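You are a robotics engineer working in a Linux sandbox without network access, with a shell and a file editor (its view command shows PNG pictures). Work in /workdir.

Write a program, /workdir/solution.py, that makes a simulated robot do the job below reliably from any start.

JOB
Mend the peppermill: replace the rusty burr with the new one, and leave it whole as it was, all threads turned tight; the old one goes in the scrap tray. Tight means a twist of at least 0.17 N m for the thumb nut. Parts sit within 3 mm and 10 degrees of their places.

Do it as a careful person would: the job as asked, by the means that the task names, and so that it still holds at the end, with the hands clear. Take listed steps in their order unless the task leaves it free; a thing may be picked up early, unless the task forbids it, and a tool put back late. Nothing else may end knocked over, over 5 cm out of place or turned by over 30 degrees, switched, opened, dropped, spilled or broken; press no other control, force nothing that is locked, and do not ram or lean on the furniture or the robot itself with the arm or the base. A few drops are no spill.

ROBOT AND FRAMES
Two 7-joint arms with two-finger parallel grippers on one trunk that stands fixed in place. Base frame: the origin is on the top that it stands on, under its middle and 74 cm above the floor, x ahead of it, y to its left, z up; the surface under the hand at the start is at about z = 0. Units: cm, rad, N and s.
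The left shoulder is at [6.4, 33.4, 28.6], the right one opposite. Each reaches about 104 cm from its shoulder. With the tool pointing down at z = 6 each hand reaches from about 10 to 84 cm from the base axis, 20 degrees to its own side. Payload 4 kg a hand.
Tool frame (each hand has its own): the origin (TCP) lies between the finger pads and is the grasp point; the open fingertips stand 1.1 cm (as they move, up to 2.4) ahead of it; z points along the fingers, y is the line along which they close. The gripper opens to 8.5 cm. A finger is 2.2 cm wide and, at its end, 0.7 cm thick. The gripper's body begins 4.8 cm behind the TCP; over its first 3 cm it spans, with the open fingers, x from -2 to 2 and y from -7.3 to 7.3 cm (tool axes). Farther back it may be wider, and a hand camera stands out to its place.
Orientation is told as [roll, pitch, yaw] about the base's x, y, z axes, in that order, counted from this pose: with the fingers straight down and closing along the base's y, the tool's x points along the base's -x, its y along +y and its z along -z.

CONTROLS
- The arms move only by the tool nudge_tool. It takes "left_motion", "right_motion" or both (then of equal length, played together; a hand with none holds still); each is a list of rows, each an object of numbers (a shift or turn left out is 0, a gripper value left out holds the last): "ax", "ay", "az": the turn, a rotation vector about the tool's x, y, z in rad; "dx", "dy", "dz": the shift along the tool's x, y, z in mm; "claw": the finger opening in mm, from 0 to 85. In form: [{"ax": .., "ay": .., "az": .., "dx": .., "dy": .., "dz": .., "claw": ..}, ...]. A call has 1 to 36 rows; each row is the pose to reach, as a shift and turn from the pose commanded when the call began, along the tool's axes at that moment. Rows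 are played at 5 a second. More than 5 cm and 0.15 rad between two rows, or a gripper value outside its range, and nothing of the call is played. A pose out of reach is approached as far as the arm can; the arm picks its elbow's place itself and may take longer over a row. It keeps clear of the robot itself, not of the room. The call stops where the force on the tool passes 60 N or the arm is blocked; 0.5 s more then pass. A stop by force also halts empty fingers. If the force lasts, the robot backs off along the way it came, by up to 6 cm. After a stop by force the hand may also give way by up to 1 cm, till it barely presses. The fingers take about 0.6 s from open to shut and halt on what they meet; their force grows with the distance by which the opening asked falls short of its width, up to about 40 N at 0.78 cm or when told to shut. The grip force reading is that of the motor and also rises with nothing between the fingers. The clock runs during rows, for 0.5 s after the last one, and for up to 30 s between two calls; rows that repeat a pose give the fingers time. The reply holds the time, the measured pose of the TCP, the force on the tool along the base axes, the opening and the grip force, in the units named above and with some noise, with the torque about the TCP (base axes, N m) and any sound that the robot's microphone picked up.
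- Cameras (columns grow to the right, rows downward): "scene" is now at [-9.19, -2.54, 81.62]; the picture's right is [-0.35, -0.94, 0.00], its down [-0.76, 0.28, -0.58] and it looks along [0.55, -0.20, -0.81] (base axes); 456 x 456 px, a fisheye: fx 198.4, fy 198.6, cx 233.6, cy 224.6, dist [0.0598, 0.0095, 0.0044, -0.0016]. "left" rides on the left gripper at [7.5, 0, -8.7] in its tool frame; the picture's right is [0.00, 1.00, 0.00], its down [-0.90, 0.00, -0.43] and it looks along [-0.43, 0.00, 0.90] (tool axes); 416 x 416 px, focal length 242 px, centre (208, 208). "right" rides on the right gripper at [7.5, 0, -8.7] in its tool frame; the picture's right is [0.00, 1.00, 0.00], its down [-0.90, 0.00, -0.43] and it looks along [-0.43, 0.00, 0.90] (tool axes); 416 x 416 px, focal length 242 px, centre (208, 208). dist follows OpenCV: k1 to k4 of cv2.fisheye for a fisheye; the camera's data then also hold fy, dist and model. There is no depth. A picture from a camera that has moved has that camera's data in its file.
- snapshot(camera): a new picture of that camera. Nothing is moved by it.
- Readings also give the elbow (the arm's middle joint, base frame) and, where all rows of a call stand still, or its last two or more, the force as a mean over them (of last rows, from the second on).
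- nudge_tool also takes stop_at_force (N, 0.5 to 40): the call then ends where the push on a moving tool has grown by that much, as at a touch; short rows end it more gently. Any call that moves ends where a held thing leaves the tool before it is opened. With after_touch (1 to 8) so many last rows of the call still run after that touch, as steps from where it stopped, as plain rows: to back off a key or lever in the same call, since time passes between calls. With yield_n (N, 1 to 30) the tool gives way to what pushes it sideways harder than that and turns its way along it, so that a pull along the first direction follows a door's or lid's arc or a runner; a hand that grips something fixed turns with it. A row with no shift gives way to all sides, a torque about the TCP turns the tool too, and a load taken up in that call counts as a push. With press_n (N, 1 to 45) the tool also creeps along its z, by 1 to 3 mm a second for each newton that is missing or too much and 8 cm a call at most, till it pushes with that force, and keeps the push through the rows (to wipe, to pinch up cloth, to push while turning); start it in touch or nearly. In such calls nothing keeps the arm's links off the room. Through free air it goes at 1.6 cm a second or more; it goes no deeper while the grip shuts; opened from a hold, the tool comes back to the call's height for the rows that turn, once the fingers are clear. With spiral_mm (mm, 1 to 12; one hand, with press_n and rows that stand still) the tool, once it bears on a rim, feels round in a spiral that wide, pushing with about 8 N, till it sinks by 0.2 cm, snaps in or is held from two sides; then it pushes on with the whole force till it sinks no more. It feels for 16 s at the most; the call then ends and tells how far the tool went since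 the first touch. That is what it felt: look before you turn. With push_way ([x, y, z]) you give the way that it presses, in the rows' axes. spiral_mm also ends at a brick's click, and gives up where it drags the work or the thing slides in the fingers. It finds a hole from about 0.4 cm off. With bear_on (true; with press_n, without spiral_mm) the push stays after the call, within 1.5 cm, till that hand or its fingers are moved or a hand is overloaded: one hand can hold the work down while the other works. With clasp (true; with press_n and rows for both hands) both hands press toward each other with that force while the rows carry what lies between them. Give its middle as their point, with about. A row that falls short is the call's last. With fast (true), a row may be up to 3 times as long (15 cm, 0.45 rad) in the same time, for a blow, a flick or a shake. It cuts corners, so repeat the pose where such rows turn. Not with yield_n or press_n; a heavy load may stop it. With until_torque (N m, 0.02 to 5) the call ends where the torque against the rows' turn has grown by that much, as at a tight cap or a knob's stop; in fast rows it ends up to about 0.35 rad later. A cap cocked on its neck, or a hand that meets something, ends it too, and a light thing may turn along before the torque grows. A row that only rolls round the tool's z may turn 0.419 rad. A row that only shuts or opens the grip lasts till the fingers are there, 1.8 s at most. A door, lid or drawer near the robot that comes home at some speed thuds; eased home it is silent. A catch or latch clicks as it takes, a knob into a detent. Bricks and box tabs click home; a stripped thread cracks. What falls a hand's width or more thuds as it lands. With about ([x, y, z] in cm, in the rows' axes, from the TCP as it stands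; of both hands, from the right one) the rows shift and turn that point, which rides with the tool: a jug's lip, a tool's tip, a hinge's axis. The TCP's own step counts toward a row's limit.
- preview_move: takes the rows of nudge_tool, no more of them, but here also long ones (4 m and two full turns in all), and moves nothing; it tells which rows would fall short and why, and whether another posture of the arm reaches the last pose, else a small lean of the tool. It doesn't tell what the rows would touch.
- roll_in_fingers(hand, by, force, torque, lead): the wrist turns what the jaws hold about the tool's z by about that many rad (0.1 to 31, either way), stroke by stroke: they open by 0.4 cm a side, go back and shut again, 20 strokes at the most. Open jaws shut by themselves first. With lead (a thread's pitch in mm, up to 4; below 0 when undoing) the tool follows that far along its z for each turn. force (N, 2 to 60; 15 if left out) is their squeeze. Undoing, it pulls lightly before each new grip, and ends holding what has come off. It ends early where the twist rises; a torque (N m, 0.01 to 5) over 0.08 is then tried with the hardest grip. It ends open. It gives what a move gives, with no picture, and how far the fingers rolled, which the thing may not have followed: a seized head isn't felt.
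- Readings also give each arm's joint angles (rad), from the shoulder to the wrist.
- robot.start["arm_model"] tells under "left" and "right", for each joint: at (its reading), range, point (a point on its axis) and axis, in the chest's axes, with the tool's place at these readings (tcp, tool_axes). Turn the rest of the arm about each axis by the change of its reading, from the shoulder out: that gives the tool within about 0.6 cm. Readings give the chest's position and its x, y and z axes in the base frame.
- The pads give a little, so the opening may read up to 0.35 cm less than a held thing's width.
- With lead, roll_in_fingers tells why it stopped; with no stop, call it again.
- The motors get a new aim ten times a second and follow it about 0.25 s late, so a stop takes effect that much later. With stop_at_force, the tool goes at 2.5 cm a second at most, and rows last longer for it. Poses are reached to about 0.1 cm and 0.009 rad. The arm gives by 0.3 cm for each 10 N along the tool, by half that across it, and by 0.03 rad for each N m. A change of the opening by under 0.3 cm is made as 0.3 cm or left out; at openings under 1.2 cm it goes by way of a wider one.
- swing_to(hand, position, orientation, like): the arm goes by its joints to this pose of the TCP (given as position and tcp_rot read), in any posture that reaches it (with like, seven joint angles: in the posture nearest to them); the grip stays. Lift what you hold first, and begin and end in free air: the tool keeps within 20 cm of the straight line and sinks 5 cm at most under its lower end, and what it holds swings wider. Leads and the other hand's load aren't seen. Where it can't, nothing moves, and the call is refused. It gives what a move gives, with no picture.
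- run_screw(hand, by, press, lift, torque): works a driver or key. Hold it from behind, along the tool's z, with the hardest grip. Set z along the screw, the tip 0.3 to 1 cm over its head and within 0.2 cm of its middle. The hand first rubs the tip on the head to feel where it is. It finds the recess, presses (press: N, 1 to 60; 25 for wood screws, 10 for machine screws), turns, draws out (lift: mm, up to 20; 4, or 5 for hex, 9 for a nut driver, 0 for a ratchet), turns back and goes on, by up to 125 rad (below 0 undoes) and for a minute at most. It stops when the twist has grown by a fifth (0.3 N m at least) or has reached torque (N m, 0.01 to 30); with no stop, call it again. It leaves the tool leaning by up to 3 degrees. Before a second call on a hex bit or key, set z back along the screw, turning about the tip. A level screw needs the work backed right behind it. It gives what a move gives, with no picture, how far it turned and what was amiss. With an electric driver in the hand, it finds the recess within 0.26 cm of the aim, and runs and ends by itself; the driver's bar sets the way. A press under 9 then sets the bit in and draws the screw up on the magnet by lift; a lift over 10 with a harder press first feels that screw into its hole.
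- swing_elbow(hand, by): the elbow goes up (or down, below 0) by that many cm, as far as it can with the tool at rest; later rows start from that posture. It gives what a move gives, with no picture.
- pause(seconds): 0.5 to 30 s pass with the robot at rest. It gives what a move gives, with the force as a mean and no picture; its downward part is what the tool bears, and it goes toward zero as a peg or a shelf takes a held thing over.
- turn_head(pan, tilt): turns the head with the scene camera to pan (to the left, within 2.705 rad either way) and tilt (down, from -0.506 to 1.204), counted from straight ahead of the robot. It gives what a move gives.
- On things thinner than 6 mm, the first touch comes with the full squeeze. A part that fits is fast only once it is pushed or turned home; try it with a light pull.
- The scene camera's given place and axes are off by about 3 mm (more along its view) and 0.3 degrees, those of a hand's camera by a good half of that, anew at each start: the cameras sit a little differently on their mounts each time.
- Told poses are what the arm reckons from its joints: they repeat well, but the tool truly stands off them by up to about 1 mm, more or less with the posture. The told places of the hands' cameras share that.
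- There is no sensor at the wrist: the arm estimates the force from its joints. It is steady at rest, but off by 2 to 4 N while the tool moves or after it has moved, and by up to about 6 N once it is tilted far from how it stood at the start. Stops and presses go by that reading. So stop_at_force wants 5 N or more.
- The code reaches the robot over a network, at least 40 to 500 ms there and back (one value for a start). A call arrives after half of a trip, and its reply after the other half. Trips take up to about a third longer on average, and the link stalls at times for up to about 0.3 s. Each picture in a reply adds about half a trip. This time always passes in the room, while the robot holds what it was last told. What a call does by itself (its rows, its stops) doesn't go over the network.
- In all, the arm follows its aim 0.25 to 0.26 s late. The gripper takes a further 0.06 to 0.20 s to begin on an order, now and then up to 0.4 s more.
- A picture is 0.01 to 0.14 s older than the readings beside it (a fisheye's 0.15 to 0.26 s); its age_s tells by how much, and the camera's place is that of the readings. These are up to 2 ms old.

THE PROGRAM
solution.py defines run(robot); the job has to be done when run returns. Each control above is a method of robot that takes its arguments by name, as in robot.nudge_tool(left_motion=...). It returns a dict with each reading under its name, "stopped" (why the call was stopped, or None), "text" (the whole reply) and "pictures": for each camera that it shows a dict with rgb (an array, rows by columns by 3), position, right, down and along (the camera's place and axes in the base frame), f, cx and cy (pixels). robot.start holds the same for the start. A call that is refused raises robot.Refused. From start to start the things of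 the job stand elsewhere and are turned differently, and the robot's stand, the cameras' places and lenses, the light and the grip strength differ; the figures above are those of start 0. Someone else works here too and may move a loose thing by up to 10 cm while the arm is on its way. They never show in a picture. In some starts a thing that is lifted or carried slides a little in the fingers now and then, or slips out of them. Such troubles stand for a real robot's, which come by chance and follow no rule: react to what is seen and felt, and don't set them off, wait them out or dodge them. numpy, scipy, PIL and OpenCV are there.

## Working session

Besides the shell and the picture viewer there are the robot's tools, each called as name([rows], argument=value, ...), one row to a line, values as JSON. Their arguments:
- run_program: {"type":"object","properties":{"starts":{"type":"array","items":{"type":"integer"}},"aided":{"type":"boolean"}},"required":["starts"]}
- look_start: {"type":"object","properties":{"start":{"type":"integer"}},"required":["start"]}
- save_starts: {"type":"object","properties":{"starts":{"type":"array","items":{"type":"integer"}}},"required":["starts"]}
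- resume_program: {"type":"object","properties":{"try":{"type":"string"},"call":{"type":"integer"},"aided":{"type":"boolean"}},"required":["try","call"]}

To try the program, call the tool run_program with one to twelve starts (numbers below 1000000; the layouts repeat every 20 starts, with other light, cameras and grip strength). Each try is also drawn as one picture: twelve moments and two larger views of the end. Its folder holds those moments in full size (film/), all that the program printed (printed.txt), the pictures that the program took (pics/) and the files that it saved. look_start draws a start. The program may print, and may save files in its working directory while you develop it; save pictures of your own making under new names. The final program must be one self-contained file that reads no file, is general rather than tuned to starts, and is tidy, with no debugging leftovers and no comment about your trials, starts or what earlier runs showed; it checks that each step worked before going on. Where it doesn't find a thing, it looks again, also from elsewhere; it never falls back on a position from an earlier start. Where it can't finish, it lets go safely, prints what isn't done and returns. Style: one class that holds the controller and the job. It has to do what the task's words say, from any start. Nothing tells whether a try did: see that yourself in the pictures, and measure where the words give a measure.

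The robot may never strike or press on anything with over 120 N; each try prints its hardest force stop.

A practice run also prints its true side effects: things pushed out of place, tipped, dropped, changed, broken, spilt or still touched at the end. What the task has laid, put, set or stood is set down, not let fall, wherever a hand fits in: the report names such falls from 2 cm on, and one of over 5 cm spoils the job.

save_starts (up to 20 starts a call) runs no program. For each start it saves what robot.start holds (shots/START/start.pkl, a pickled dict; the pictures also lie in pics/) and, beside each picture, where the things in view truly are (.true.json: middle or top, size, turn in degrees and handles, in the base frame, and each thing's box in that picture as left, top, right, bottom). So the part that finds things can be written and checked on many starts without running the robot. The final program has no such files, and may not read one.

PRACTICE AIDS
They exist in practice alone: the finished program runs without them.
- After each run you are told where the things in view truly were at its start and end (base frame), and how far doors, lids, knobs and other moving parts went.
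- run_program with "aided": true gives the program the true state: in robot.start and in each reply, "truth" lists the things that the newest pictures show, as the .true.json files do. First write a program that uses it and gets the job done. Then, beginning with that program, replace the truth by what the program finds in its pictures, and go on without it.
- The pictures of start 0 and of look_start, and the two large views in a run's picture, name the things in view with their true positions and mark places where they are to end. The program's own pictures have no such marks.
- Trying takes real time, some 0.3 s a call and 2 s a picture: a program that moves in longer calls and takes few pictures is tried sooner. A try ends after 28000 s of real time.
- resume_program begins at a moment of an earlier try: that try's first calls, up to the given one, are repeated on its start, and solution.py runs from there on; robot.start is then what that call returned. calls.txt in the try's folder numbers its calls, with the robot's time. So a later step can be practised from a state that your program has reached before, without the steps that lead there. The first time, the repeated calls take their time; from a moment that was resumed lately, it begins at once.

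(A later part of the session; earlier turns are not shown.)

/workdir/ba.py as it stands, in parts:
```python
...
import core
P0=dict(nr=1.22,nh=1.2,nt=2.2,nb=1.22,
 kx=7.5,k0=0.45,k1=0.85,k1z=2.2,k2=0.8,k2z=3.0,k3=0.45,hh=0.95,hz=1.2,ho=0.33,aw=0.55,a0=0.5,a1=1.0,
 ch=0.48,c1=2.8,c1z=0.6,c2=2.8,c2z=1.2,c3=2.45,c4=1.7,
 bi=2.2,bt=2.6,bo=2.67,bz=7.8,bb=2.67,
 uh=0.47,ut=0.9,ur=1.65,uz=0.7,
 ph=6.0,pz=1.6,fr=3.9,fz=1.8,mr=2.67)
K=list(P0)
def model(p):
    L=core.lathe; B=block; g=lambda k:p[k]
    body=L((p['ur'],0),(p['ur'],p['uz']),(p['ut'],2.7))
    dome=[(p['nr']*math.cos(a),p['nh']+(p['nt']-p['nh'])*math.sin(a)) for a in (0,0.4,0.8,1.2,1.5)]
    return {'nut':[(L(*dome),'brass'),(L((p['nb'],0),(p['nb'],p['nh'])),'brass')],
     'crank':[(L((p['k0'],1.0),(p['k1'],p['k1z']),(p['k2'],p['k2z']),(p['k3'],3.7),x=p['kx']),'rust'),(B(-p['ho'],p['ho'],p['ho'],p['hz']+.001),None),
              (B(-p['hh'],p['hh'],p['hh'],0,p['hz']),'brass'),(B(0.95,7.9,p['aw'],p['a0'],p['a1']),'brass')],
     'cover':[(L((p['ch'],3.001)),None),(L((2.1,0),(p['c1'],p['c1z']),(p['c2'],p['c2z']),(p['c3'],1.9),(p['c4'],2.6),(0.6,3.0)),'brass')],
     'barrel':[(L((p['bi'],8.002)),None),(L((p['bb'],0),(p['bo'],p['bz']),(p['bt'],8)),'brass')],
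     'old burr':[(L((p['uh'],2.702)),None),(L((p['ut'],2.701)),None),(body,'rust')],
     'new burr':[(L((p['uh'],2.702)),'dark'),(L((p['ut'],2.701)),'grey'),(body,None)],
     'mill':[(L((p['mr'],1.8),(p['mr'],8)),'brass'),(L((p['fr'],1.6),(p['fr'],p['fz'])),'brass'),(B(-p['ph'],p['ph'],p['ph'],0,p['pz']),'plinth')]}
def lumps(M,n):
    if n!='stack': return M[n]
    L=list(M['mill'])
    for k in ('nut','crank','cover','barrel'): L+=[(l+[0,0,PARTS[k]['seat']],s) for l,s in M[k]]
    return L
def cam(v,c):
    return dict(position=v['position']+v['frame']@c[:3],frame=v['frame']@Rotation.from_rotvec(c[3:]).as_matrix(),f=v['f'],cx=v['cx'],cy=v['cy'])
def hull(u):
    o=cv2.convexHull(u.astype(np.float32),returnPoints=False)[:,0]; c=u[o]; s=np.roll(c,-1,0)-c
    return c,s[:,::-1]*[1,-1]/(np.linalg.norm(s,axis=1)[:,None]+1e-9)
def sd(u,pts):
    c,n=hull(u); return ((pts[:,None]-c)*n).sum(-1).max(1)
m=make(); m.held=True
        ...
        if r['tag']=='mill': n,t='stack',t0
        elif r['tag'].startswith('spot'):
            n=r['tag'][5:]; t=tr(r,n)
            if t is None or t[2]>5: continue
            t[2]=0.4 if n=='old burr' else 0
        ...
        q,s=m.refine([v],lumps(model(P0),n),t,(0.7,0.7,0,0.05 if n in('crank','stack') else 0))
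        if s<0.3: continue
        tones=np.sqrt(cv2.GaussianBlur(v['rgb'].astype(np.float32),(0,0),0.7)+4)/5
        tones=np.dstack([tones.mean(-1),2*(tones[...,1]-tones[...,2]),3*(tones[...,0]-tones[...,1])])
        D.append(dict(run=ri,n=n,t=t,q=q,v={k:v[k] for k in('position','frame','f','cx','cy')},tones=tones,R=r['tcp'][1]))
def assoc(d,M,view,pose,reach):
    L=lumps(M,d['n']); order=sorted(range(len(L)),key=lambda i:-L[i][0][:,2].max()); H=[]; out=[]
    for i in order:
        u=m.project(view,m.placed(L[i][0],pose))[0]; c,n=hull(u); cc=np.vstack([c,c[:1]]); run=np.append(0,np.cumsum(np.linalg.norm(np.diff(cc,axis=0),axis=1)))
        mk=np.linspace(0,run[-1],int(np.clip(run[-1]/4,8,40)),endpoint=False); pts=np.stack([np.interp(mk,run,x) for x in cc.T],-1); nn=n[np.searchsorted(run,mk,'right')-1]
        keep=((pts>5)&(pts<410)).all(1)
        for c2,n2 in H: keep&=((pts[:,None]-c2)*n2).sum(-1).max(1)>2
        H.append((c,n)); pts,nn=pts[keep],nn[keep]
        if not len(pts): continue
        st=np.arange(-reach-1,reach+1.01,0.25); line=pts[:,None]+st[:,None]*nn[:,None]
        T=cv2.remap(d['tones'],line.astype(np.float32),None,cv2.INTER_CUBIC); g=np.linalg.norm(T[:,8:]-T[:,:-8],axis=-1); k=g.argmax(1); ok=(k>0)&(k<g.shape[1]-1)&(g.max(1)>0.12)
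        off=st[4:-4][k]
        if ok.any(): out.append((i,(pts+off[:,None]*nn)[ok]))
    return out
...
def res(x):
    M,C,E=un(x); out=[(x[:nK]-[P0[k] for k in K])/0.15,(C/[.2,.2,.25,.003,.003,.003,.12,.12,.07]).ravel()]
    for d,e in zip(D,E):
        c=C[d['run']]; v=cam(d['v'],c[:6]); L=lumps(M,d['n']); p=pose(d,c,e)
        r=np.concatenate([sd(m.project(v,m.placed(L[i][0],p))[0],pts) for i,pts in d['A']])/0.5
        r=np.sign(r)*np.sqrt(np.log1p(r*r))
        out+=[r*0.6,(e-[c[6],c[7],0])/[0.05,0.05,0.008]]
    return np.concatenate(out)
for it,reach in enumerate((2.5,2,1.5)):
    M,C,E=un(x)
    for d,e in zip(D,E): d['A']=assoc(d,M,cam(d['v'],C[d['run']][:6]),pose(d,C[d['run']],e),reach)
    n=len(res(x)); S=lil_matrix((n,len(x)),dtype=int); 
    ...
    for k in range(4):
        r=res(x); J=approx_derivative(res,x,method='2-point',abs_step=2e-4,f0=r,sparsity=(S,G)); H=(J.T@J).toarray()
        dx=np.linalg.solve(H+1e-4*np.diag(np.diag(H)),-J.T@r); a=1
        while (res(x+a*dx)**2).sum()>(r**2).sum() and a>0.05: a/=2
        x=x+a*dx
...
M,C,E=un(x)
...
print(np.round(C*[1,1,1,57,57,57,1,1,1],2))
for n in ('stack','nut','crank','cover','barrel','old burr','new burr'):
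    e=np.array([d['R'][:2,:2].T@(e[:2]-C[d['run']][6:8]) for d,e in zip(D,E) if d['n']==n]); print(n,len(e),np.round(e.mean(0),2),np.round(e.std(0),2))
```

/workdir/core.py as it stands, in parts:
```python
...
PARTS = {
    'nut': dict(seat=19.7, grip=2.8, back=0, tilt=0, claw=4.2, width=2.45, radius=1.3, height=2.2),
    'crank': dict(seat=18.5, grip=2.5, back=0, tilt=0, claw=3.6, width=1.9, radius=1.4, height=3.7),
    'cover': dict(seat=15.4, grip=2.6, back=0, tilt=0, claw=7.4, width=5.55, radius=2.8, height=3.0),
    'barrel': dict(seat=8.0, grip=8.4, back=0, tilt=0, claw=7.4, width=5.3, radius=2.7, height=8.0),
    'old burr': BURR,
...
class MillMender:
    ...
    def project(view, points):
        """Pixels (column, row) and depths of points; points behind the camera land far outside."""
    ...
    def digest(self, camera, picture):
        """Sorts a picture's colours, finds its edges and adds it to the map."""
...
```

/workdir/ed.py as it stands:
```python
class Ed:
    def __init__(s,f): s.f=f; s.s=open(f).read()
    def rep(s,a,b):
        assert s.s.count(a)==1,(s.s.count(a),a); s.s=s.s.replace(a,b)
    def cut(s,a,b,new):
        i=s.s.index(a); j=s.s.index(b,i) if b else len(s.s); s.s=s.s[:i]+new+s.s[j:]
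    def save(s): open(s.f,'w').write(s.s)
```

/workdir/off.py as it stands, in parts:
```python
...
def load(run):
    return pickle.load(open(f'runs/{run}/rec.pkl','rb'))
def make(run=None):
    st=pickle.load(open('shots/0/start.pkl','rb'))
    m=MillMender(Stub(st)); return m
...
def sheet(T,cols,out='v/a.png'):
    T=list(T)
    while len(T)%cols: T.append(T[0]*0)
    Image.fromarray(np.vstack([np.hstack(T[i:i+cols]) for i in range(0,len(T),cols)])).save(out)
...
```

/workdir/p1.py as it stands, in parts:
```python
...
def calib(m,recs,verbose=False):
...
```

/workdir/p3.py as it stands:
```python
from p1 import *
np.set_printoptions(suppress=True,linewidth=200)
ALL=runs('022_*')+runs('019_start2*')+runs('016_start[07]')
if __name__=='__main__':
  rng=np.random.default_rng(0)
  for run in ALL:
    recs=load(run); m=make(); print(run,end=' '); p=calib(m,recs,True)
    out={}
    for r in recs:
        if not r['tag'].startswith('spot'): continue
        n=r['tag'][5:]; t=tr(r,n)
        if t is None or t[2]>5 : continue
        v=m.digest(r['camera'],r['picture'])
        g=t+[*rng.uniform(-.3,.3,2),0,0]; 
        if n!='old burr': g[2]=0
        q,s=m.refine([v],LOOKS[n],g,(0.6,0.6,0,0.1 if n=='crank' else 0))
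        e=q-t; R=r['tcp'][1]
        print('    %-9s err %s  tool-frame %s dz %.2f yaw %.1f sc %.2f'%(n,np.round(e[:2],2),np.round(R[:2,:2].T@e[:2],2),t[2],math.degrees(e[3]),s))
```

```bash
cd /workdir && grep -n "OVER mill \[in hand \[0.35\|OVER table \[in hand \[0.04, -0.02, 0.51\|OVER mill \[in hand \[0.04, -0.03, -0.27\|OVER mill \[in hand \[-0.12, 0.02, 0.37" -B8 -A8 runs/0[12]*/log.txt | cut -c1-260 | sed 's/runs.//; s/log.txt//; s/ q \[.*\] e \[[^]]*\]//' | head -80; sed -n 205,222p runs/016_start7/log.txt | cut -c1-220
```

```text
016_start18/-27- 245.8    refused [ 1.5 18.   6.5  3.1  0. ] right hand would fall short: row 1, 2, 3, 4 (row 1: joint 6, 7 at its end (1 is at the shoulder); short by 1.5 cm and 0.087 rad; another posture of the arm reaches the la
016_start18/-28- 245.8    refused [-3.3 16.8  6.5  3.1  0. ] right hand would fall short: row 2, 3, 4 (row 2: joint 6, 7 at its end (1 is at the shoulder); short by 10.4 cm and 0.506 rad; another posture of the arm reaches the last
016_start18/-29- 245.8    refused [ 1.5 18.   6.5  3.1  0. ] right hand would fall short: row 1, 2, 3, 4 (row 1: joint 6, 7 at its end (1 is at the shoulder); short by 1.5 cm and 0.087 rad; another posture of the arm reaches the la
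016_start18/-30- 245.8    refused [ 1.5 18.1  6.5  2.4  0. ] right hand would fall short: row 1, 2 (row 1: joint 6, 7 at its end (1 is at the shoulder); short by 3.4 cm and 0.035 rad; another posture of the arm reaches the last pos
016_start18/-31- 249.8   . nudge r  [7.69, 11.55, 27.06] [0.002, 0.003, 2.356] F [0.4, -0.6, -1.4] w 2.48  [in hand [0.03, -0.05, 0.56] tilt 1]
016_start18/-32- 251.1   . nudge r  [1.44, 18.08, 27.07] [0.0, -0.002, 2.355] F [0.3, -1.4, -1.9] w 2.48  [in hand [0.03, 0.01, 0.57] tilt 1]
016_start18/-33- 253.2   . nudge r  [1.54, 18.05, 6.58] [0.0, -0.003, 2.355] F [1.6, 0.1, -0.8] w 2.48  [in hand [0.08, -0.08, 0.48] tilt 1]
016_start18/-34- 254.9   . swing r {'by': 20.889373880433958} [1.51, 18.06, 6.61] [0.0, -0.003, 2.355] F [1.3, -0.5, 0.5] w 2.48  right hand out of reach, approached as far as the arm can:
016_start18/:35: 254.9 OVER table [in hand [0.04, -0.02, 0.51] tilt 1]
016_start18/-36- 256.1   . nudge r  [1.49, 18.14, 4.59] [0.002, -0.003, 2.355] F [0.7, -1.0, -0.7] w 2.48  [in hand [0.07, 0.04, -0.02] tilt 1]
016_start18/-37- 258.4   . nudge r {'stop_at_force': 6.0} [1.52, 18.05, 3.02] [0.002, -0.003, 2.355] F [2.5, -1.7, -0.4] w 2.48  8 (right hand): TOUCH [in hand [-0.01, -0.01, 0.01] tilt 1]
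016_start18/-38- 259.5   . nudge r  [1.52, 18.06, 3.01] [0.002, -0.003, 2.355] F [2.4, -1.4, -0.9] w 4.16  
016_start18/-39- 260.6   . nudge r  [1.49, 18.08, 5.7] [0.0, -0.003, 2.355] F [2.0, 0.4, -0.7] w 4.16  
016_start18/-40- 262.0   . nudge r  [1.51, 18.07, 8.66] [0.002, -0.002, 2.356] F [-0.1, -1.4, -0.8] w 8.53  
016_start18/-41- 262.0 SPOT nut [ 1.6  18.    0.   -0.89] was [ 1.610e+00  1.799e+01  1.000e-02 -1.290e+00] tilt 0 mill [14.    5.    0.   -1.57]
016_start18/-42- 262.0 TRANSFER crank table
016_start18/-43- 262.0    refused [14.   5.  28.7  4.7  0. ] right hand would fall short: row 1, 2, 3 (row 1: joint 6, 7 at its end (1 is at the shoulder); short by 18.1 cm and 0.977 rad; another posture of the arm reaches the last
--
016_start7/-298- 432.7   . nudge l  [12.81, -8.0, 5.9] [0.003, -0.55, 1.719] F [-3.1, -0.1, 1.4] w 4.16  
016_start7/-299- 434.7   . nudge l {'stop_at_force': 9} [12.8, -8.03, 3.0] [0.003, -0.551, 1.719] F [-3.0, 0.1, 1.7] w 4.16  
016_start7/-300- 437.0   . nudge l {'stop_at_force': 5} [12.83, -8.05, 2.53] [0.002, -0.55, 1.721] F [-2.4, -0.1, 2.2] w 4.16  8 (left hand): TOUCH 
016_start7/-301- 437.9   . nudge l  [12.82, -8.07, 2.73] [0.004, -0.55, 1.719] F [-2.3, 0.1, 0.7] w 4.16  
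016_start7/-302- 438.9   . nudge l  [12.82, -8.07, 2.73] [0.004, -0.55, 1.719] F [-2.5, 0.4, 0.7] w 3.17  
016_start7/-303- 440.6   . nudge l  [12.74, -8.07, 6.72] [0.003, -0.548, 1.719] F [-1.8, 0.9, -0.7] w 3.17  [in hand [-0.0, -0.05, -0.01] tilt 0]
016_start7/-304- 442.8   . nudge l  [13.53, -1.76, 25.85] [0.003, -0.55, 1.964] F [-1.9, -0.5, -0.4] w 3.12  [in hand [0.31, -0.06, 0.3] tilt 3]
016_start7/-305- 444.6   . nudge l  [14.16, 4.38, 25.79] [0.002, -0.548, 1.963] F [-1.5, 0.6, 0.5] w 3.12  [in hand [0.27, -0.06, 0.37] tilt 3]
016_start7/:306: 444.6 OVER mill [in hand [0.35, -0.02, 0.33] tilt 3]
016_start7/-307- 446.0   . nudge l  [14.14, 4.47, 24.78] [0.002, -0.55, 1.963] F [-1.6, 0.3, 1.6] w 3.12  [in hand [-0.08, -0.06, 0.04] tilt 3]
016_start7/-308- 453.0   . nudge l {'stop_at_force': 5} [14.14, 4.51, 11.92] [0.002, -0.55, 1.963] F [-0.5, 0.1, 1.7] w 3.12  31 (left hand): TOUCH [in hand [0.05, -0.01, 0.0] tilt 0]
016_start7/-309- 453.0 MOUNT new burr 0.03
016_start7/-310- 454.1   . nudge l  [14.14, 4.51, 11.91] [0.002, -0.55, 1.963] F [-0.5, -0.1, 1.1] w 4.16  
016_start7/-311- 456.5   . nudge l  [14.17, 4.5, 24.18] [0.002, -0.548, 1.963] F [-2.4, 0.5, -1.2] w 4.16  
016_start7/-312- 457.9   . nudge l  [14.18, 4.49, 27.19] [0.002, -0.548, 1.963] F [-0.8, -0.6, -1.4] w 8.51  
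016_start7/-313- 457.9 SPOT new burr [14.    4.9   8.7  -3.14] was [13.98  4.94  8.73  3.14] tilt 0 mill [14.    5.    0.   -1.57]
016_start7/-314- 457.9 TRANSFER barrel mill
--
019_start25/-488- 379.1   . nudge r {'stop_at_force': 9} [37.78, -28.97, 2.55] [0.007, 0.0, 1.927] F [2.1, 1.1, -2.4] w 4.19  
019_start25/-489- 380.2   . nudge r  [37.77, -28.97, 2.56] [0.007, 0.0, 1.927] F [2.1, 1.3, -2.1] w 2.45  
019_start25/-490- 381.6   . nudge r  [37.7, -28.99, 6.58] [0.007, 0.0, 1.927] F [0.2, 2.0, -2.2] w 2.45  [in hand [0.06, -0.07, 0.08] tilt 1]
019_start25/-491- 384.3   . nudge r  [46.4, -22.53, 25.68] [-0.002, -0.007, 3.119] F [2.0, 1.7, -3.5] w 2.45  [in hand [0.04, -0.03, -0.32] tilt 1]
019_start25/-492- 386.8 SHIFTED leaflet [32.9, 5.7, 13.3] -> [81.0, 9.1, 13.3] 6.0 180.0 tilt 0
019_start25/-493- 386.8   . nudge r  [55.0, -16.21, 25.63] [-0.005, -0.004, -1.967] F [0.4, 0.7, -2.7] w 2.45  [in hand [0.04, -0.03, -0.27] tilt 1]
019_start25/-494- 386.8 SHIFTED leaflet [81.0, 9.1, 13.3] -> [32.9, 5.7, 13.3] 180.0 6.0 tilt 0
019_start25/-495- 386.8 SHIFTED leaflet [32.9, 5.7, 13.3] -> [81.0, 9.1, 13.3] 6.0 180.0 tilt 0
019_start25/:496: 386.8 OVER mill [in hand [0.04, -0.03, -0.27] tilt 1]
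019_start25/-497- 387.9 SHIFTED leaflet [81.0, 9.1, 13.3] -> [32.9, 5.7, 13.3] 180.0 6.0 tilt 0
019_start25/-498- 387.9 SHIFTED leaflet [32.9, 5.7, 13.3] -> [81.0, 9.1, 13.3] 6.0 180.0 tilt 0
019_start25/-499- 387.9   . nudge r  [54.92, -16.19, 23.79] [-0.003, -0.002, -1.971] F [1.3, 0.8, -1.6] w 2.45  [in hand [0.01, 0.08, -0.04] tilt 1]
019_start25/-500- 389.6 SHIFTED leaflet [81.0, 9.1, 13.3] -> [32.9, 5.7, 13.3] 180.0 6.0 tilt 0
019_start25/-501- 389.6 SHIFTED leaflet [32.9, 5.7, 13.3] -> [81.0, 9.1, 13.3] 6.0 180.0 tilt 0
019_start25/-502- 389.6   . nudge r {'stop_at_force': 5} [54.96, -16.09, 22.47] [-0.003, -0.002, -1.971] F [0.8, 0.0, -3.5] w 2.45  5 (right hand): TOUCH [in hand [-0.01, 0.04, -0.06] til
019_start25/-503- 389.6 MOUNT nut -0.06
019_start25/-504- 389.6 SHIFTED leaflet [81.0, 9.1, 13.3] -> [32.9, 5.7, 13.3] 180.0 6.0 tilt 0
--
022_start102/-152- 286.1   . nudge l  [73.59, 50.47, 14.49] [0.0, -0.002, -1.965] F [-1.6, 1.3, 0.6] w 8.51  
022_start102/-153- 286.1 SPOT barrel [73.6  50.4   0.   -2.36] was [73.6  50.4   0.   -2.36] tilt 0 mill [55.   36.    0.   -3.14]
022_start102/-154- 287.6   . nudge l  [73.59, 50.42, 11.19] [0.0, -0.002, -1.963] F [0.8, 0.0, 1.2] w 7.42  
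022_start102/-155- 289.7   . nudge l {'stop_at_force': 9} [73.62, 50.43, 8.41] [0.002, 0.0, -1.962] F [1.2, 0.6, 2.3] w 7.42  
022_start102/-156- 291.4   . nudge l  [73.57, 50.41, 8.43] [0.002, 0.0, -1.962] F [0.8, 0.6, 2.3] w 5.31  
022_start102/-157- 292.9   . nudge l  [73.6, 50.44, 12.41] [0.003, 0.0, -1.962] F [0.9, 0.3, -2.2] w 5.31  [in hand [-0.04, -0.01, -0.02] tilt 0]
022_start102/-158- 295.1   . nudge l  [64.22, 43.24, 31.54] [0.0, -0.001, -2.358] F [0.4, -0.1, -0.9] w 5.31  [in hand [-0.04, 0.01, 0.01] tilt 0]
022_start102/-159- 296.6   . nudge l  [55.0, 35.96, 31.5] [0.0, 0.0, -2.754] F [1.9, 0.8, -1.3] w 5.28  [in hand [-0.12, 0.02, 0.37] tilt 0]
022_start102/:160: 296.6 OVER mill [in hand [-0.12, 0.02, 0.37] tilt 1]
022_start102/-161- 297.9   . nudge l  [55.09, 36.09, 30.36] [0.002, -0.004, -2.75] F [0.8, 0.1, -0.2] w 5.28  [in hand [0.03, 0.01, 0.06] tilt 1]
022_start102/-162- 305.0   . nudge l {'stop_at_force': 5} [55.11, 36.06, 16.84] [0.002, -0.004, -2.752] F [0.1, 0.6, 1.5] w 5.28  32 (left hand): TOUCH [in hand [0.03, -0.02, 0.04] tilt 1
022_start102/-163- 305.0 MOUNT barrel 0.04
022_start102/-164- 306.1   . nudge l  [55.11, 36.06, 16.84] [0.002, -0.004, -2.752] F [0.1, 0.5, 2.4] w 7.42  
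022_start102/-165- 307.8   . nudge l  [55.05, 36.1, 24.12] [0.0, -0.002, -2.752] F [0.1, 1.2, -1.5] w 7.42  
022_start102/-166- 309.1   . nudge l  [55.07, 36.11, 27.09] [0.002, -0.002, -2.75] F [0.9, 1.0, -1.2] w 8.51  
022_start102/-167- 309.1 SPOT barrel [55.   36.    8.    3.09] was [54.98 35.97  8.04 -3.14] tilt 0 mill [55.   36.    0.   -3.14]
022_start102/-168- 309.1 TRANSFER cover mill
 326.1   . nudge l  [14.09, 4.92, 25.27] [-0.003, -0.002, -3.14] F [-0.2, -1.9, -0.9] w 5.6 q [0.5, 0.1, -0.8, 2.0, 0.1, 1.1, -1.4] e [9.0, 32.0, 71.0]  [in hand [-0.09, 0.03, -0.01] tilt 0]
 326.1    refused [ 20.8 -14.4   6.2   0.    0. ] left hand would fall short: row 4, 5 (row 4: the arm would meet the robot's body; short by 2.1 cm and 0.698 rad; another posture of the arm reaches the last pose)
 326.1    refused [ 20.8 -14.4   6.2   0.    0. ] left hand would fall short: row 4, 5 (row 4: the arm would meet the robot's body; short by 1.3 cm and 0.646 rad; another posture of the arm reaches the last pose)
 326.1    refused [ 20.8 -14.4   6.2   0.    0. ] left hand would fall short: row 4, 5 (row 4: the arm would meet the robot's body; short by 1.5 cm and 0.681 rad; another posture of the arm reaches the last pose)
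 326.1    refused [ 19.6 -19.2   6.2   0.    0. ] left hand would fall short: row 4, 5 (row 4: the arm would meet the robot's body; short by 1.6 cm and 0.785 rad; another posture of the arm reaches the last pose)
 326.1    refused [ 19.6 -19.2   6.2   0.    0. ] left hand would fall short: row 4, 5 (row 4: the arm would meet the robot's body; short by 1.9 cm and 0.82 rad; another posture of the arm reaches the last pose)
 326.1    refused [ 19.6 -19.2   6.2   0.    0. ] left hand would fall short: row 4, 5 (row 4: the arm would meet the robot's body; short by 2.6 cm and 0.855 rad; another posture of the arm reaches the last pose)
 330.6   . nudge l  [6.12, -8.54, 25.35] [0.0, -0.002, 1.96] F [-0.6, -1.3, -0.6] w 5.6 q [0.9, 0.5, -1.0, 1.6, 0.4, 1.3, -0.8] e [19.0, 19.0, 66.0]  [in hand [-0.0, -0.09, 0.07] tilt 0]
 333.6   . nudge l  [20.8, -14.3, 6.07] [0.0, 0.002, 0.789] F [-0.1, -0.5, -0.1] w 2.37 q [0.7, 1.0, -1.0, 1.6, 1.0, 1.1, 0.3] e [34.0, 11.0, 51.0]  10 (left hand): the held thing left the tool [in hand [2.82, -1.12, 3.9
 333.6 LOST cover
 334.2   . nudge l  [20.81, -14.31, 6.8] [0.0, 0.002, 0.789] F [0.0, -1.4, -0.5] w 0.0 q [0.7, 1.0, -1.0, 1.6, 1.0, 1.1, 0.3] e [34.0, 11.0, 52.0]  1 (left hand): the held thing left the tool 
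 335.7   . nudge l  [20.81, -14.31, 6.76] [0.0, 0.002, 0.789] F [0.0, -1.3, -0.2] w 8.51 q [0.7, 1.0, -1.0, 1.6, 1.0, 1.1, 0.3] e [34.0, 11.0, 52.0]  
 337.3   . pause r {'seconds': 1} [30.12, -47.93, 40.11] [0.0, 0.0, 0.0] F [0.3, -1.0, 1.4] w 8.51 q [-1.6, 0.8, -2.2, 1.6, 0.7, 2.0, 2.6] e [5.0, -62.0, 59.0]  
 337.3 SPOT cover [ 19.6  -17.1    0.    -3.12] was [14.1   5.   15.4  -1.57] tilt 0 mill [14.    5.    0.   -1.57]
 339.4   . nudge l  [19.6, -17.08, 9.49] [0.002, -0.002, 0.407] F [-0.1, 1.1, -1.6] w 8.51 q [0.7, 1.0, -1.1, 1.5, 1.0, 1.2, 0.7] e [33.0, 9.0, 51.0]  
 341.6   . swing l {'by': 8.792287049035536} [19.59, -17.05, 9.49] [0.0, -0.004, 0.408] F [-0.4, 1.3, 0.0] w 8.51 q [1.0, 0.8, -0.5, 1.5, 0.4, 0.9, 1.1] e [22.0, 8.0, 59.0]  
 341.6 SPOT cover [ 19.6  -17.1    0.    -3.12] was [ 19.6  -17.1    0.    -3.12] tilt 0 mill [14.    5.    0.   -1.57]
 343.0   . nudge l  [19.6, -17.03, 6.17] [0.002, -0.004, 0.408] F [0.7, -0.9, 1.7] w 7.44 q [1.0, 0.8, -0.5, 1.6, 0.5, 0.9, 1.1] e [22.0, 7.0, 57.0]  
```

```bash
cd /workdir && cat > p6.py <<'E'
from p3 import *
T=[]
def crop(m,v,p,half,S=500):
    u,d=m.project(v,p); k=S/(2*half*v['f']/d); M=np.array([[k,0,S/2-k*u[0]],[0,k,S/2-k*u[1]]])
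    im=cv2.warpAffine(v['rgb'],M,(S,S),flags=cv2.INTER_CUBIC); return (255*(im/255.)**0.6).astype(np.uint8)
for run in ('022_start110','022_start106'):
    recs=load(run); m=make(); p=calib(m,recs)
    r=[r for r in recs if r['tag']=='mill'][1]; v=m.digest(r['camera'],r['picture']); T.append(crop(m,v,p[:3]+[0,0,4],9))
    r=[r for r in recs if r['tag']=='released new burr'][0]; v=m.digest(r['camera'],r['picture']); T.append(crop(m,v,p[:3]+[0,0,4],8))
    r=[r for r in recs if r['tag']=='tight'][0]; v=m.digest(r['camera'],r['picture']); T.append(crop(m,v,p[:3]+[0,0,19],4))
sheet(T,3)
print([t for t in recs[8]['truth'] if 'mill' in t['name']])
E
python p6.py
```

```text
[{'name': 'mill barrel', 'centre': [55.0, -16.0, 12.0], 'size': [5.4, 5.3, 8.0], 'yaw': 0.0, 'tilt': 0, 'foot_top_z': [8.0, 16.0]}, {'name': 'mill crank', 'centre': [58.7, -16.0, 20.4], 'size': [9.3, 1.9, 3.7], 'yaw': 0.0, 'tilt': 0, 'foot_top_z': [18.5, 22.2]}, {'name': 'mill scrap', 'top': [82.1, -26.7, 0.4], 'size': [9.4, 9.4], 'yaw': 26.0}, {'name': 'pepper mill base', 'centre': [55.0, -16.0, 10.3], 'size': [12.0, 12.0, 20.6], 'yaw': 0.0, 'tilt': 0, 'foot_top_z': [0.0, 20.6]}]
```

View /workdir/v/a.png

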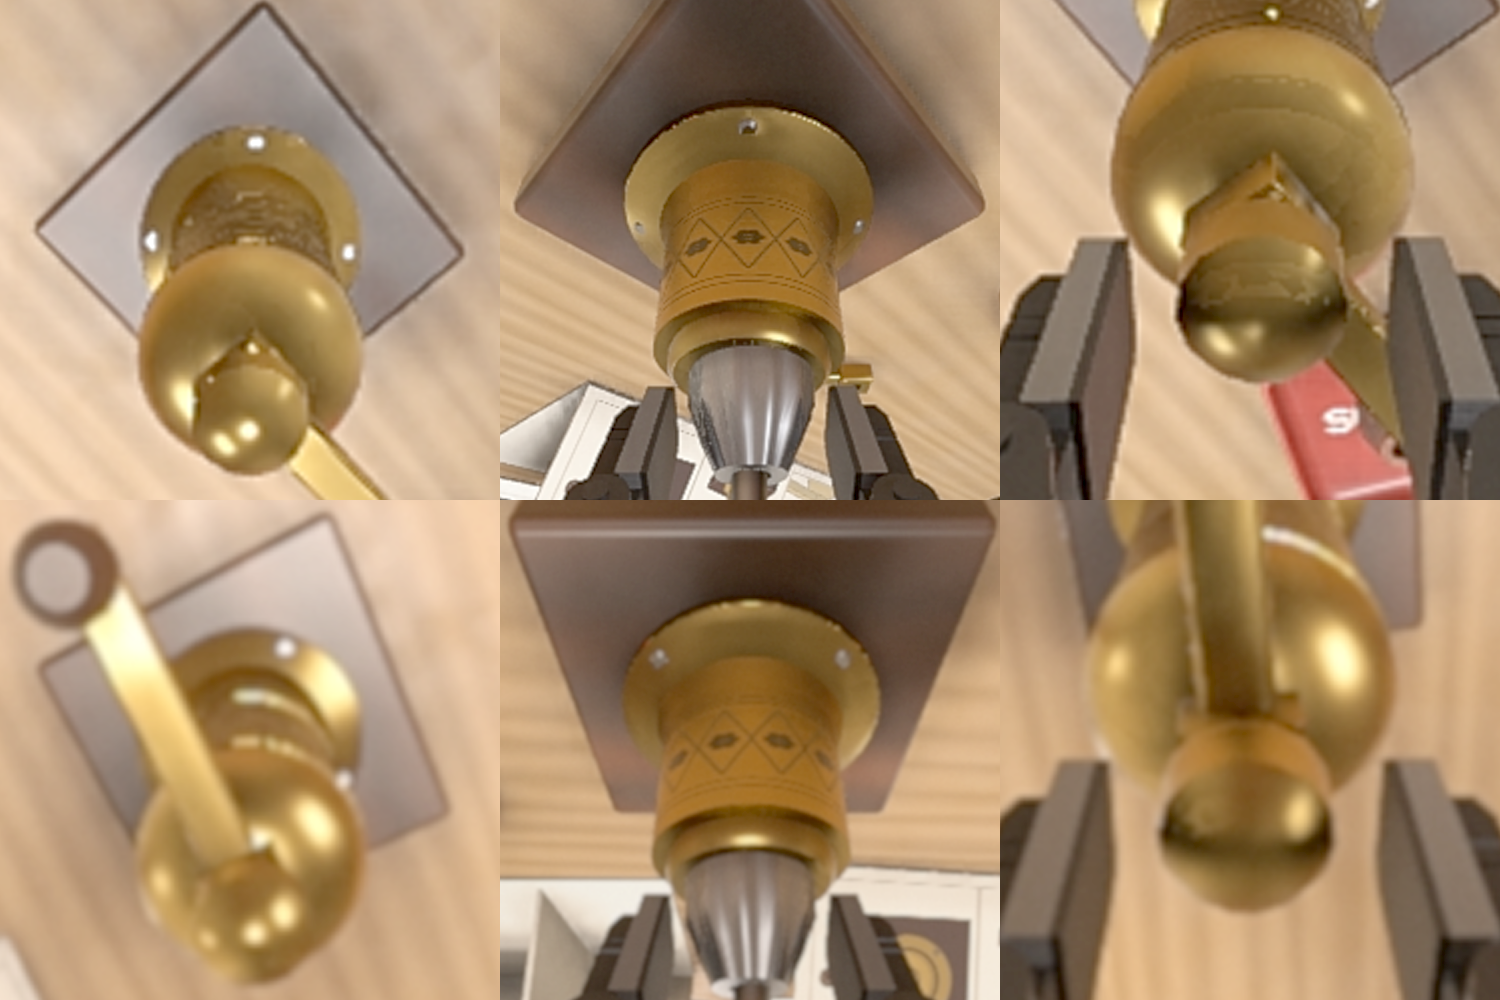

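```bash
cd /workdir && python - <<'E'
from ed import Ed
e=Ed('ba.py')
e.rep("ph=6.0,pz=1.6,fr=3.9,fz=1.8,mr=2.67)","ph=6.0,pz=1.4,pb=0.3,fr=4.1,fz=1.9,fb=1.6,mr=2.7,mz=2.2,mt=2.67,cr=2.15,cz=8.7,sr=0.4,tr=0.3)")
e.rep("'mill':[(L((p['mr'],1.8),(p['mr'],8)),'brass'),(L((p['fr'],1.6),(p['fr'],p['fz'])),'brass'),(B(-p['ph'],p['ph'],p['ph'],0,p['pz']),'plinth')]}",
 "'shaft':[(L((p['tr'],19.7),(p['tr'],20.6)),None),(L((p['sr'],11.4),(p['sr'],18.5)),None)],'collar':[(L((p['cr'],8),(p['cr'],p['cz'])),None)],\n     'mill':[(L((p['mr'],p['mz']),(p['mt'],8)),'brass'),(L((p['fr'],p['fb']),(p['fr'],p['fz'])),'brass'),(B(-p['ph'],p['ph'],p['ph'],p['pb'],p['pz']),'plinth')]}")
e.cut("def lumps(M,n):","def cam(","""STACKS={'stack':('nut','crank','cover','barrel'),'s_cover':('cover','barrel'),'s_barrel':('barrel',),'s_new':('new burr',),'s_old':('old burr',)}
def lumps(M,n):
    if n not in STACKS: return M[n]
    L=list(M['mill'])
    for k in STACKS[n]: L+=[(l+[0,0,PARTS[k]['seat']],s) for l,s in M[k]]
    if n in('s_new','s_old'): L+=M['shaft']+M['collar']
    return L
def fingers(r):
    p,R=r['tcp']; w=r['width']/2; tip=np.interp(r['width'],(2.4,5.5,8.5),(2.4,2.0,1.15))
    return [p+np.array([(x,s*y,z) for x in(-1.2,1.2) for y,z in((w-.1,tip),(w+1,tip),(w-.1,-4),(w+5,-4))])@R.T for s in(1,-1)]
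""")
e.rep("""        elif r['tag'].startswith('spot'):
            n=r['tag'][5:]; t=tr(r,n)
""","""        elif r['tag'] in('released new burr','gripped old burr'):
            n='s_'+r['tag'].split()[1]; t=tr(r,'mill')
            if t is None: continue
        elif r['tag'].startswith('spot') and (tr(r,r['tag'][5:]) is not None) and tr(r,r['tag'][5:])[2]>5:
            n=r['tag'][5:]; t=tr(r,'mill')
            if t is None or n in('nut','crank') or abs(tr(r,n)[2]-PARTS[n]['seat'])>0.1: continue
            n='s_'+n.split()[0]
        elif r['tag'].startswith('spot'):
            n=r['tag'][5:]; t=tr(r,n)
""")
e.rep("if s<0.3: continue","if s<0.2: continue")
e.rep("tones=tones,R=r['tcp'][1]))","tones=tones,R=r['tcp'][1],F=fingers(r)))")
e.rep("H=[]; out=[]","H=[hull(m.project(view,f)[0]) for f in d['F']]; out=[]")
e.rep("r=np.concatenate([sd(","r=np.concatenate([np.zeros(0)]+[sd(")
e.rep("for n in ('stack','nut'","for n in (*STACKS,'nut'")
e.rep("nr=1.22,nh=1.2,nt=2.2,nb=1.22","nr=1.23,nh=1.2,nt=2.15,nb=1.2")
e.save()
E
time python ba.py
```

```text
0 0.29147683935856517
1 0.24411957495936507
2 0.1978884257037604
{'nr': 1.23, 'nh': 1.34, 'nt': 1.84, 'nb': 1.11, 'kx': 7.45, 'k0': 0.51, 'k1': 0.84, 'k1z': 2.15, 'k2': 0.87, 'k2z': 3.13, 'k3': 0.48, 'hh': 0.9, 'hz': 1.26, 'ho': 0.29, 'aw': 0.56, 'a0': 0.75, 'a1': 0.75, 'ch': 0.45, 'c1': 2.79, 'c1z': 1.08, 'c2': 2.75, 'c2z': 1.47, 'c3': 2.56, 'c4': 1.7, 'bi': 2.24, 'bt': 2.6, 'bo': 2.69, 'bz': 7.95, 'bb': 2.76, 'uh': 0.46, 'ut': 0.9, 'ur': 1.68, 'uz': 0.91, 'ph': 5.93, 'pz': 1.93, 'pb': 0.38, 'fr': 4.2, 'fz': 2.53, 'fb': 2.47, 'mr': 2.99, 'mz': 3.16, 'mt': 2.68, 'cr': 2.24, 'cz': 8.6, 'sr': 0.43, 'tr': 0.27}
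[[-0.06  0.19  0.25  0.25  0.24  0.04 -0.12  0.1   0.08]
 [-0.19  0.12  0.09  0.3   0.26 -0.07 -0.12 -0.12  0.08]
 [-0.03 -0.05  0.01  0.36  0.13  0.13  0.21  0.06  0.08]
 [-0.21 -0.03  0.13  0.37  0.08 -0.14 -0.13 -0.03  0.01]
 [-0.03  0.22 -0.33  0.22  0.27 -0.05 -0.1   0.05  0.08]
 [-0.07  0.14  0.26  0.27 -0.02 -0.45  0.07 -0.04  0.08]
 [ 0.02  0.44  0.07  0.35  0.25 -0.1  -0.15  0.    0.1 ]
 [-0.06  0.09 -0.08 -0.    0.1  -0.2   0.03 -0.17 -0.01]
 [-0.23  0.18  0.15  0.14  0.09 -0.   -0.02 -0.07  0.09]
 [-0.26  0.07  0.02  0.23  0.3  -0.12 -0.11  0.06  0.02]
 [ 0.    0.15  0.06  0.24  0.18  0.   -0.03  0.1   0.08]
 [ 0.06  0.09  0.04  0.34  0.13 -0.14 -0.16  0.   -0.04]
 [-0.2   0.16  0.26  0.57  0.47 -0.24  0.    0.01  0.02]]
stack 52 [ 0.01 -0.  ] [0.04 0.05]
s_cover 24 [0.02 0.02] [0.04 0.02]
s_barrel 25 [0.   0.03] [0.03 0.04]
s_new 20 [-0.01 -0.  ] [0.04 0.03]
s_old 24 [-0.01 -0.  ] [0.03 0.02]
nut 27 [-0.01 -0.  ] [0.03 0.02]
crank 26 [-0.01 -0.02] [0.03 0.06]
cover 25 [ 0.01 -0.  ] [0.03 0.05]
barrel 23 [-0.03  0.01] [0.03 0.04]
old burr 12 [-0.01 -0.01] [0.02 0.03]
new burr 14 [ 0.01 -0.01] [0.03 0.03]
real	1m37.992s
user	1m37.141s
sys	0m1.129s
```

```bash
cd /workdir && python - <<'E'
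from ed import Ed
e=Ed('ba.py')
e.rep("nr=1.23,nh=1.2,nt=2.15,nb=1.2","nr=1.23,nh=1.25,n1=1.0,n2=0.55,nb=1.2")
e.rep("dome=[(p['nr']*math.cos(a),p['nh']+(p['nt']-p['nh'])*math.sin(a)) for a in (0,0.4,0.8,1.2,1.5)]","dome=[(p['nr'],p['nh']),(p['n1'],1.7),(p['n2'],2.05),(0.1,2.2)]")
e.rep("ph=6.0,pz=1.4,pb=0.3,fr=4.1,fz=1.9,fb=1.6,mr=2.7,mz=2.2,mt=2.67,cr=2.15,cz=8.7,sr=0.4,tr=0.3","ph=5.95,pz=1.9,pb=0.35,fr=4.2,fz=2.55,fb=2.3,mr=2.95,mz=3.1,mt=2.68,cr=2.22,cz=8.6,sr=0.43,tr=0.28")
e.rep("kx=7.5,k0=0.45,k1=0.85,k1z=2.2,k2=0.8,k2z=3.0,k3=0.45,hh=0.95,hz=1.2,ho=0.33,aw=0.55,a0=0.5,a1=1.0","kx=7.5,k0=0.5,k1=0.85,k1z=2.15,k2=0.85,k2z=3.1,k3=0.48,hh=0.92,hz=1.2,ho=0.3,aw=0.56,a0=0.6,a1=0.9")
e.rep("ch=0.48,c1=2.8,c1z=0.6,c2=2.8,c2z=1.2,c3=2.45,c4=1.7","ch=0.45,c1=2.8,c1z=1.0,c2=2.76,c2z=1.45,c3=2.55,c4=1.7")
e.rep("(C/[.2,.2,.25,.003,.003,.003,.12,.12,.07]).ravel()]","np.concatenate([(C/[.15,.15,.2,.002,.002,.002,.12,.12,.07]).ravel()])]")
e.rep("    return np.concatenate(out)\nfor it","    return np.concatenate(out)\nZ=np.zeros((9,len(x)))\nfor i in (0,1,2,3,4,5,8): Z[i,nK+i:nK+9*nR:9]=1/nR/[.02,.02,.02,.0002,.0002,.0002,1,1,.01][i]\nfor it")
e.rep("H=(J.T@J).toarray()","H=(J.T@J).toarray()+Z.T@Z")
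e.rep("-J.T@r)","-J.T@r-Z.T@(Z@x))")
e.rep("while (res(x+a*dx)**2).sum()>(r**2).sum() and","while (res(x+a*dx)**2).sum()+((Z@(x+a*dx))**2).sum()>(r**2).sum()+((Z@x)**2).sum() and")
e.rep("""        elif r['tag'] in('released""","""        elif r['tag']=='tight':
            n='s_tight'; t=tr(r,'mill')
            if t is None: continue
        elif r['tag'] in('released""")
e.rep("STACKS={","STACKS={'s_tight':('nut','cover','barrel'),")
e.save()
E
time python ba.py
```

```text
0 0.2742695826277834
1 0.2370414783886718
2 0.1866613502891398
{'nr': 1.22, 'nh': 1.35, 'n1': 1.03, 'n2': 0.55, 'nb': 1.14, 'kx': 7.49, 'k0': 0.53, 'k1': 0.85, 'k1z': 2.16, 'k2': 0.87, 'k2z': 3.12, 'k3': 0.47, 'hh': 0.91, 'hz': 1.23, 'ho': 0.29, 'aw': 0.57, 'a0': 0.72, 'a1': 0.73, 'ch': 0.45, 'c1': 2.81, 'c1z': 1.02, 'c2': 2.76, 'c2z': 1.46, 'c3': 2.57, 'c4': 1.7, 'bi': 2.25, 'bt': 2.6, 'bo': 2.7, 'bz': 7.96, 'bb': 2.75, 'uh': 0.46, 'ut': 0.91, 'ur': 1.68, 'uz': 0.91, 'ph': 5.93, 'pz': 1.97, 'pb': 0.4, 'fr': 4.19, 'fz': 2.6, 'fb': 2.49, 'mr': 2.98, 'mz': 3.17, 'mt': 2.69, 'cr': 2.24, 'cz': 8.58, 'sr': 0.43, 'tr': 0.27}
[[-0.02  0.09  0.24  0.07  0.13  0.11 -0.11  0.1   0.03]
 [-0.09 -0.01  0.07  0.02  0.01  0.03 -0.1  -0.12  0.03]
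 [-0.   -0.14  0.01  0.17  0.05  0.17  0.21  0.05  0.04]
 [-0.16 -0.16  0.1   0.08 -0.07 -0.03 -0.14 -0.03 -0.04]
 [ 0.04  0.12 -0.34  0.02  0.08  0.07 -0.09  0.05  0.03]
 [-0.02  0.03  0.2   0.04 -0.18 -0.3   0.07 -0.03  0.04]
 [ 0.08  0.31  0.05  0.08  0.08 -0.02 -0.14  0.01  0.04]
 [ 0.01  0.01 -0.16 -0.19 -0.07 -0.04  0.03 -0.17 -0.02]
 [-0.2   0.08  0.14 -0.06  0.02  0.05 -0.02 -0.07  0.04]
 [-0.19 -0.01 -0.01  0.04  0.13 -0.02 -0.11  0.05 -0.01]
 [ 0.05  0.05  0.03  0.05  0.05  0.08 -0.02  0.1   0.04]
 [ 0.1   0.01 -0.03  0.15  0.02 -0.05 -0.16 -0.01 -0.08]
 [-0.12  0.02  0.23  0.25  0.24 -0.08 -0.01  0.01 -0.04]]
s_tight 18 [ 0.01 -0.02] [0.02 0.02]
stack 52 [ 0.   -0.01] [0.04 0.05]
s_cover 24 [0.02 0.01] [0.04 0.02]
s_barrel 25 [-0.    0.02] [0.03 0.04]
s_new 20 [-0.    0.01] [0.03 0.03]
s_old 24 [-0.    0.01] [0.02 0.02]
nut 27 [-0.  0.] [0.02 0.03]
crank 26 [-0.02 -0.02] [0.03 0.06]
cover 25 [0.02 0.  ] [0.03 0.05]
barrel 23 [-0.02  0.01] [0.03 0.04]
old burr 12 [-0.    0.01] [0.02 0.03]
new burr 14 [0.02 0.  ] [0.03 0.03]
real	1m49.069s
user	1m49.239s
sys	0m1.138s
```

```bash
cd /workdir && for r in runs/022_start10[2346] runs/022_start11[07] runs/019_start2* runs/016_start[07]; do echo $r; grep -h SPOT $r/log.txt | python -c "
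import sys,re,numpy as np
for l in sys.stdin:
    v=re.findall(r'\[(.*?)\]',l); a,b=[np.array(x.split(),float) for x in v[:2]]
    if np.linalg.norm((a-b)[:3])>0.7: print('   ',l[:150].strip())
"; done
```

```text
runs/022_start102
runs/022_start103
runs/022_start104
    267.4 SPOT new burr [ 61.3  -37.     0.    -1.59] was [ 58.7  -32.1    0.    -1.69] tilt 0 mill [ 50. -21.   0.   0.]
runs/022_start106
runs/022_start110
runs/022_start117
runs/019_start21
    294.6 SPOT new burr [38.7  49.9   0.   -1.31] was [45.1  45.2   0.   -1.24] tilt 0 mill [55.   36.    0.   -3.14]
runs/019_start25
    369.5 SPOT nut [ 3.91e+01 -2.83e+01  0.00e+00 -2.00e-02] was [ 4.24e+01 -2.64e+01  0.00e+00 -2.00e-02] tilt 0 mill [ 55. -16.   0.   0.]
    373.5 SPOT nut [ 3.79e+01 -2.90e+01  0.00e+00 -3.00e-02] was [ 3.91e+01 -2.83e+01  0.00e+00 -2.00e-02] tilt 0 mill [ 55. -16.   0.   0.]
runs/019_start29
    340.0 SPOT crank [69.81 36.54  0.    3.07] was [70.03 39.67  0.    2.36] tilt 0 mill [55.   36.    0.   -3.14]
runs/016_start0
    691.0 SPOT nut [ 50.   -21.    19.7   -1.15] was [ 50.03 -21.18  20.38   2.75] tilt 0 mill [ 50. -21.   0.   0.]
runs/016_start7
    337.3 SPOT cover [ 19.6  -17.1    0.    -3.12] was [14.1   5.   15.4  -1.57] tilt 0 mill [14.    5.    0.   -1.57]
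```

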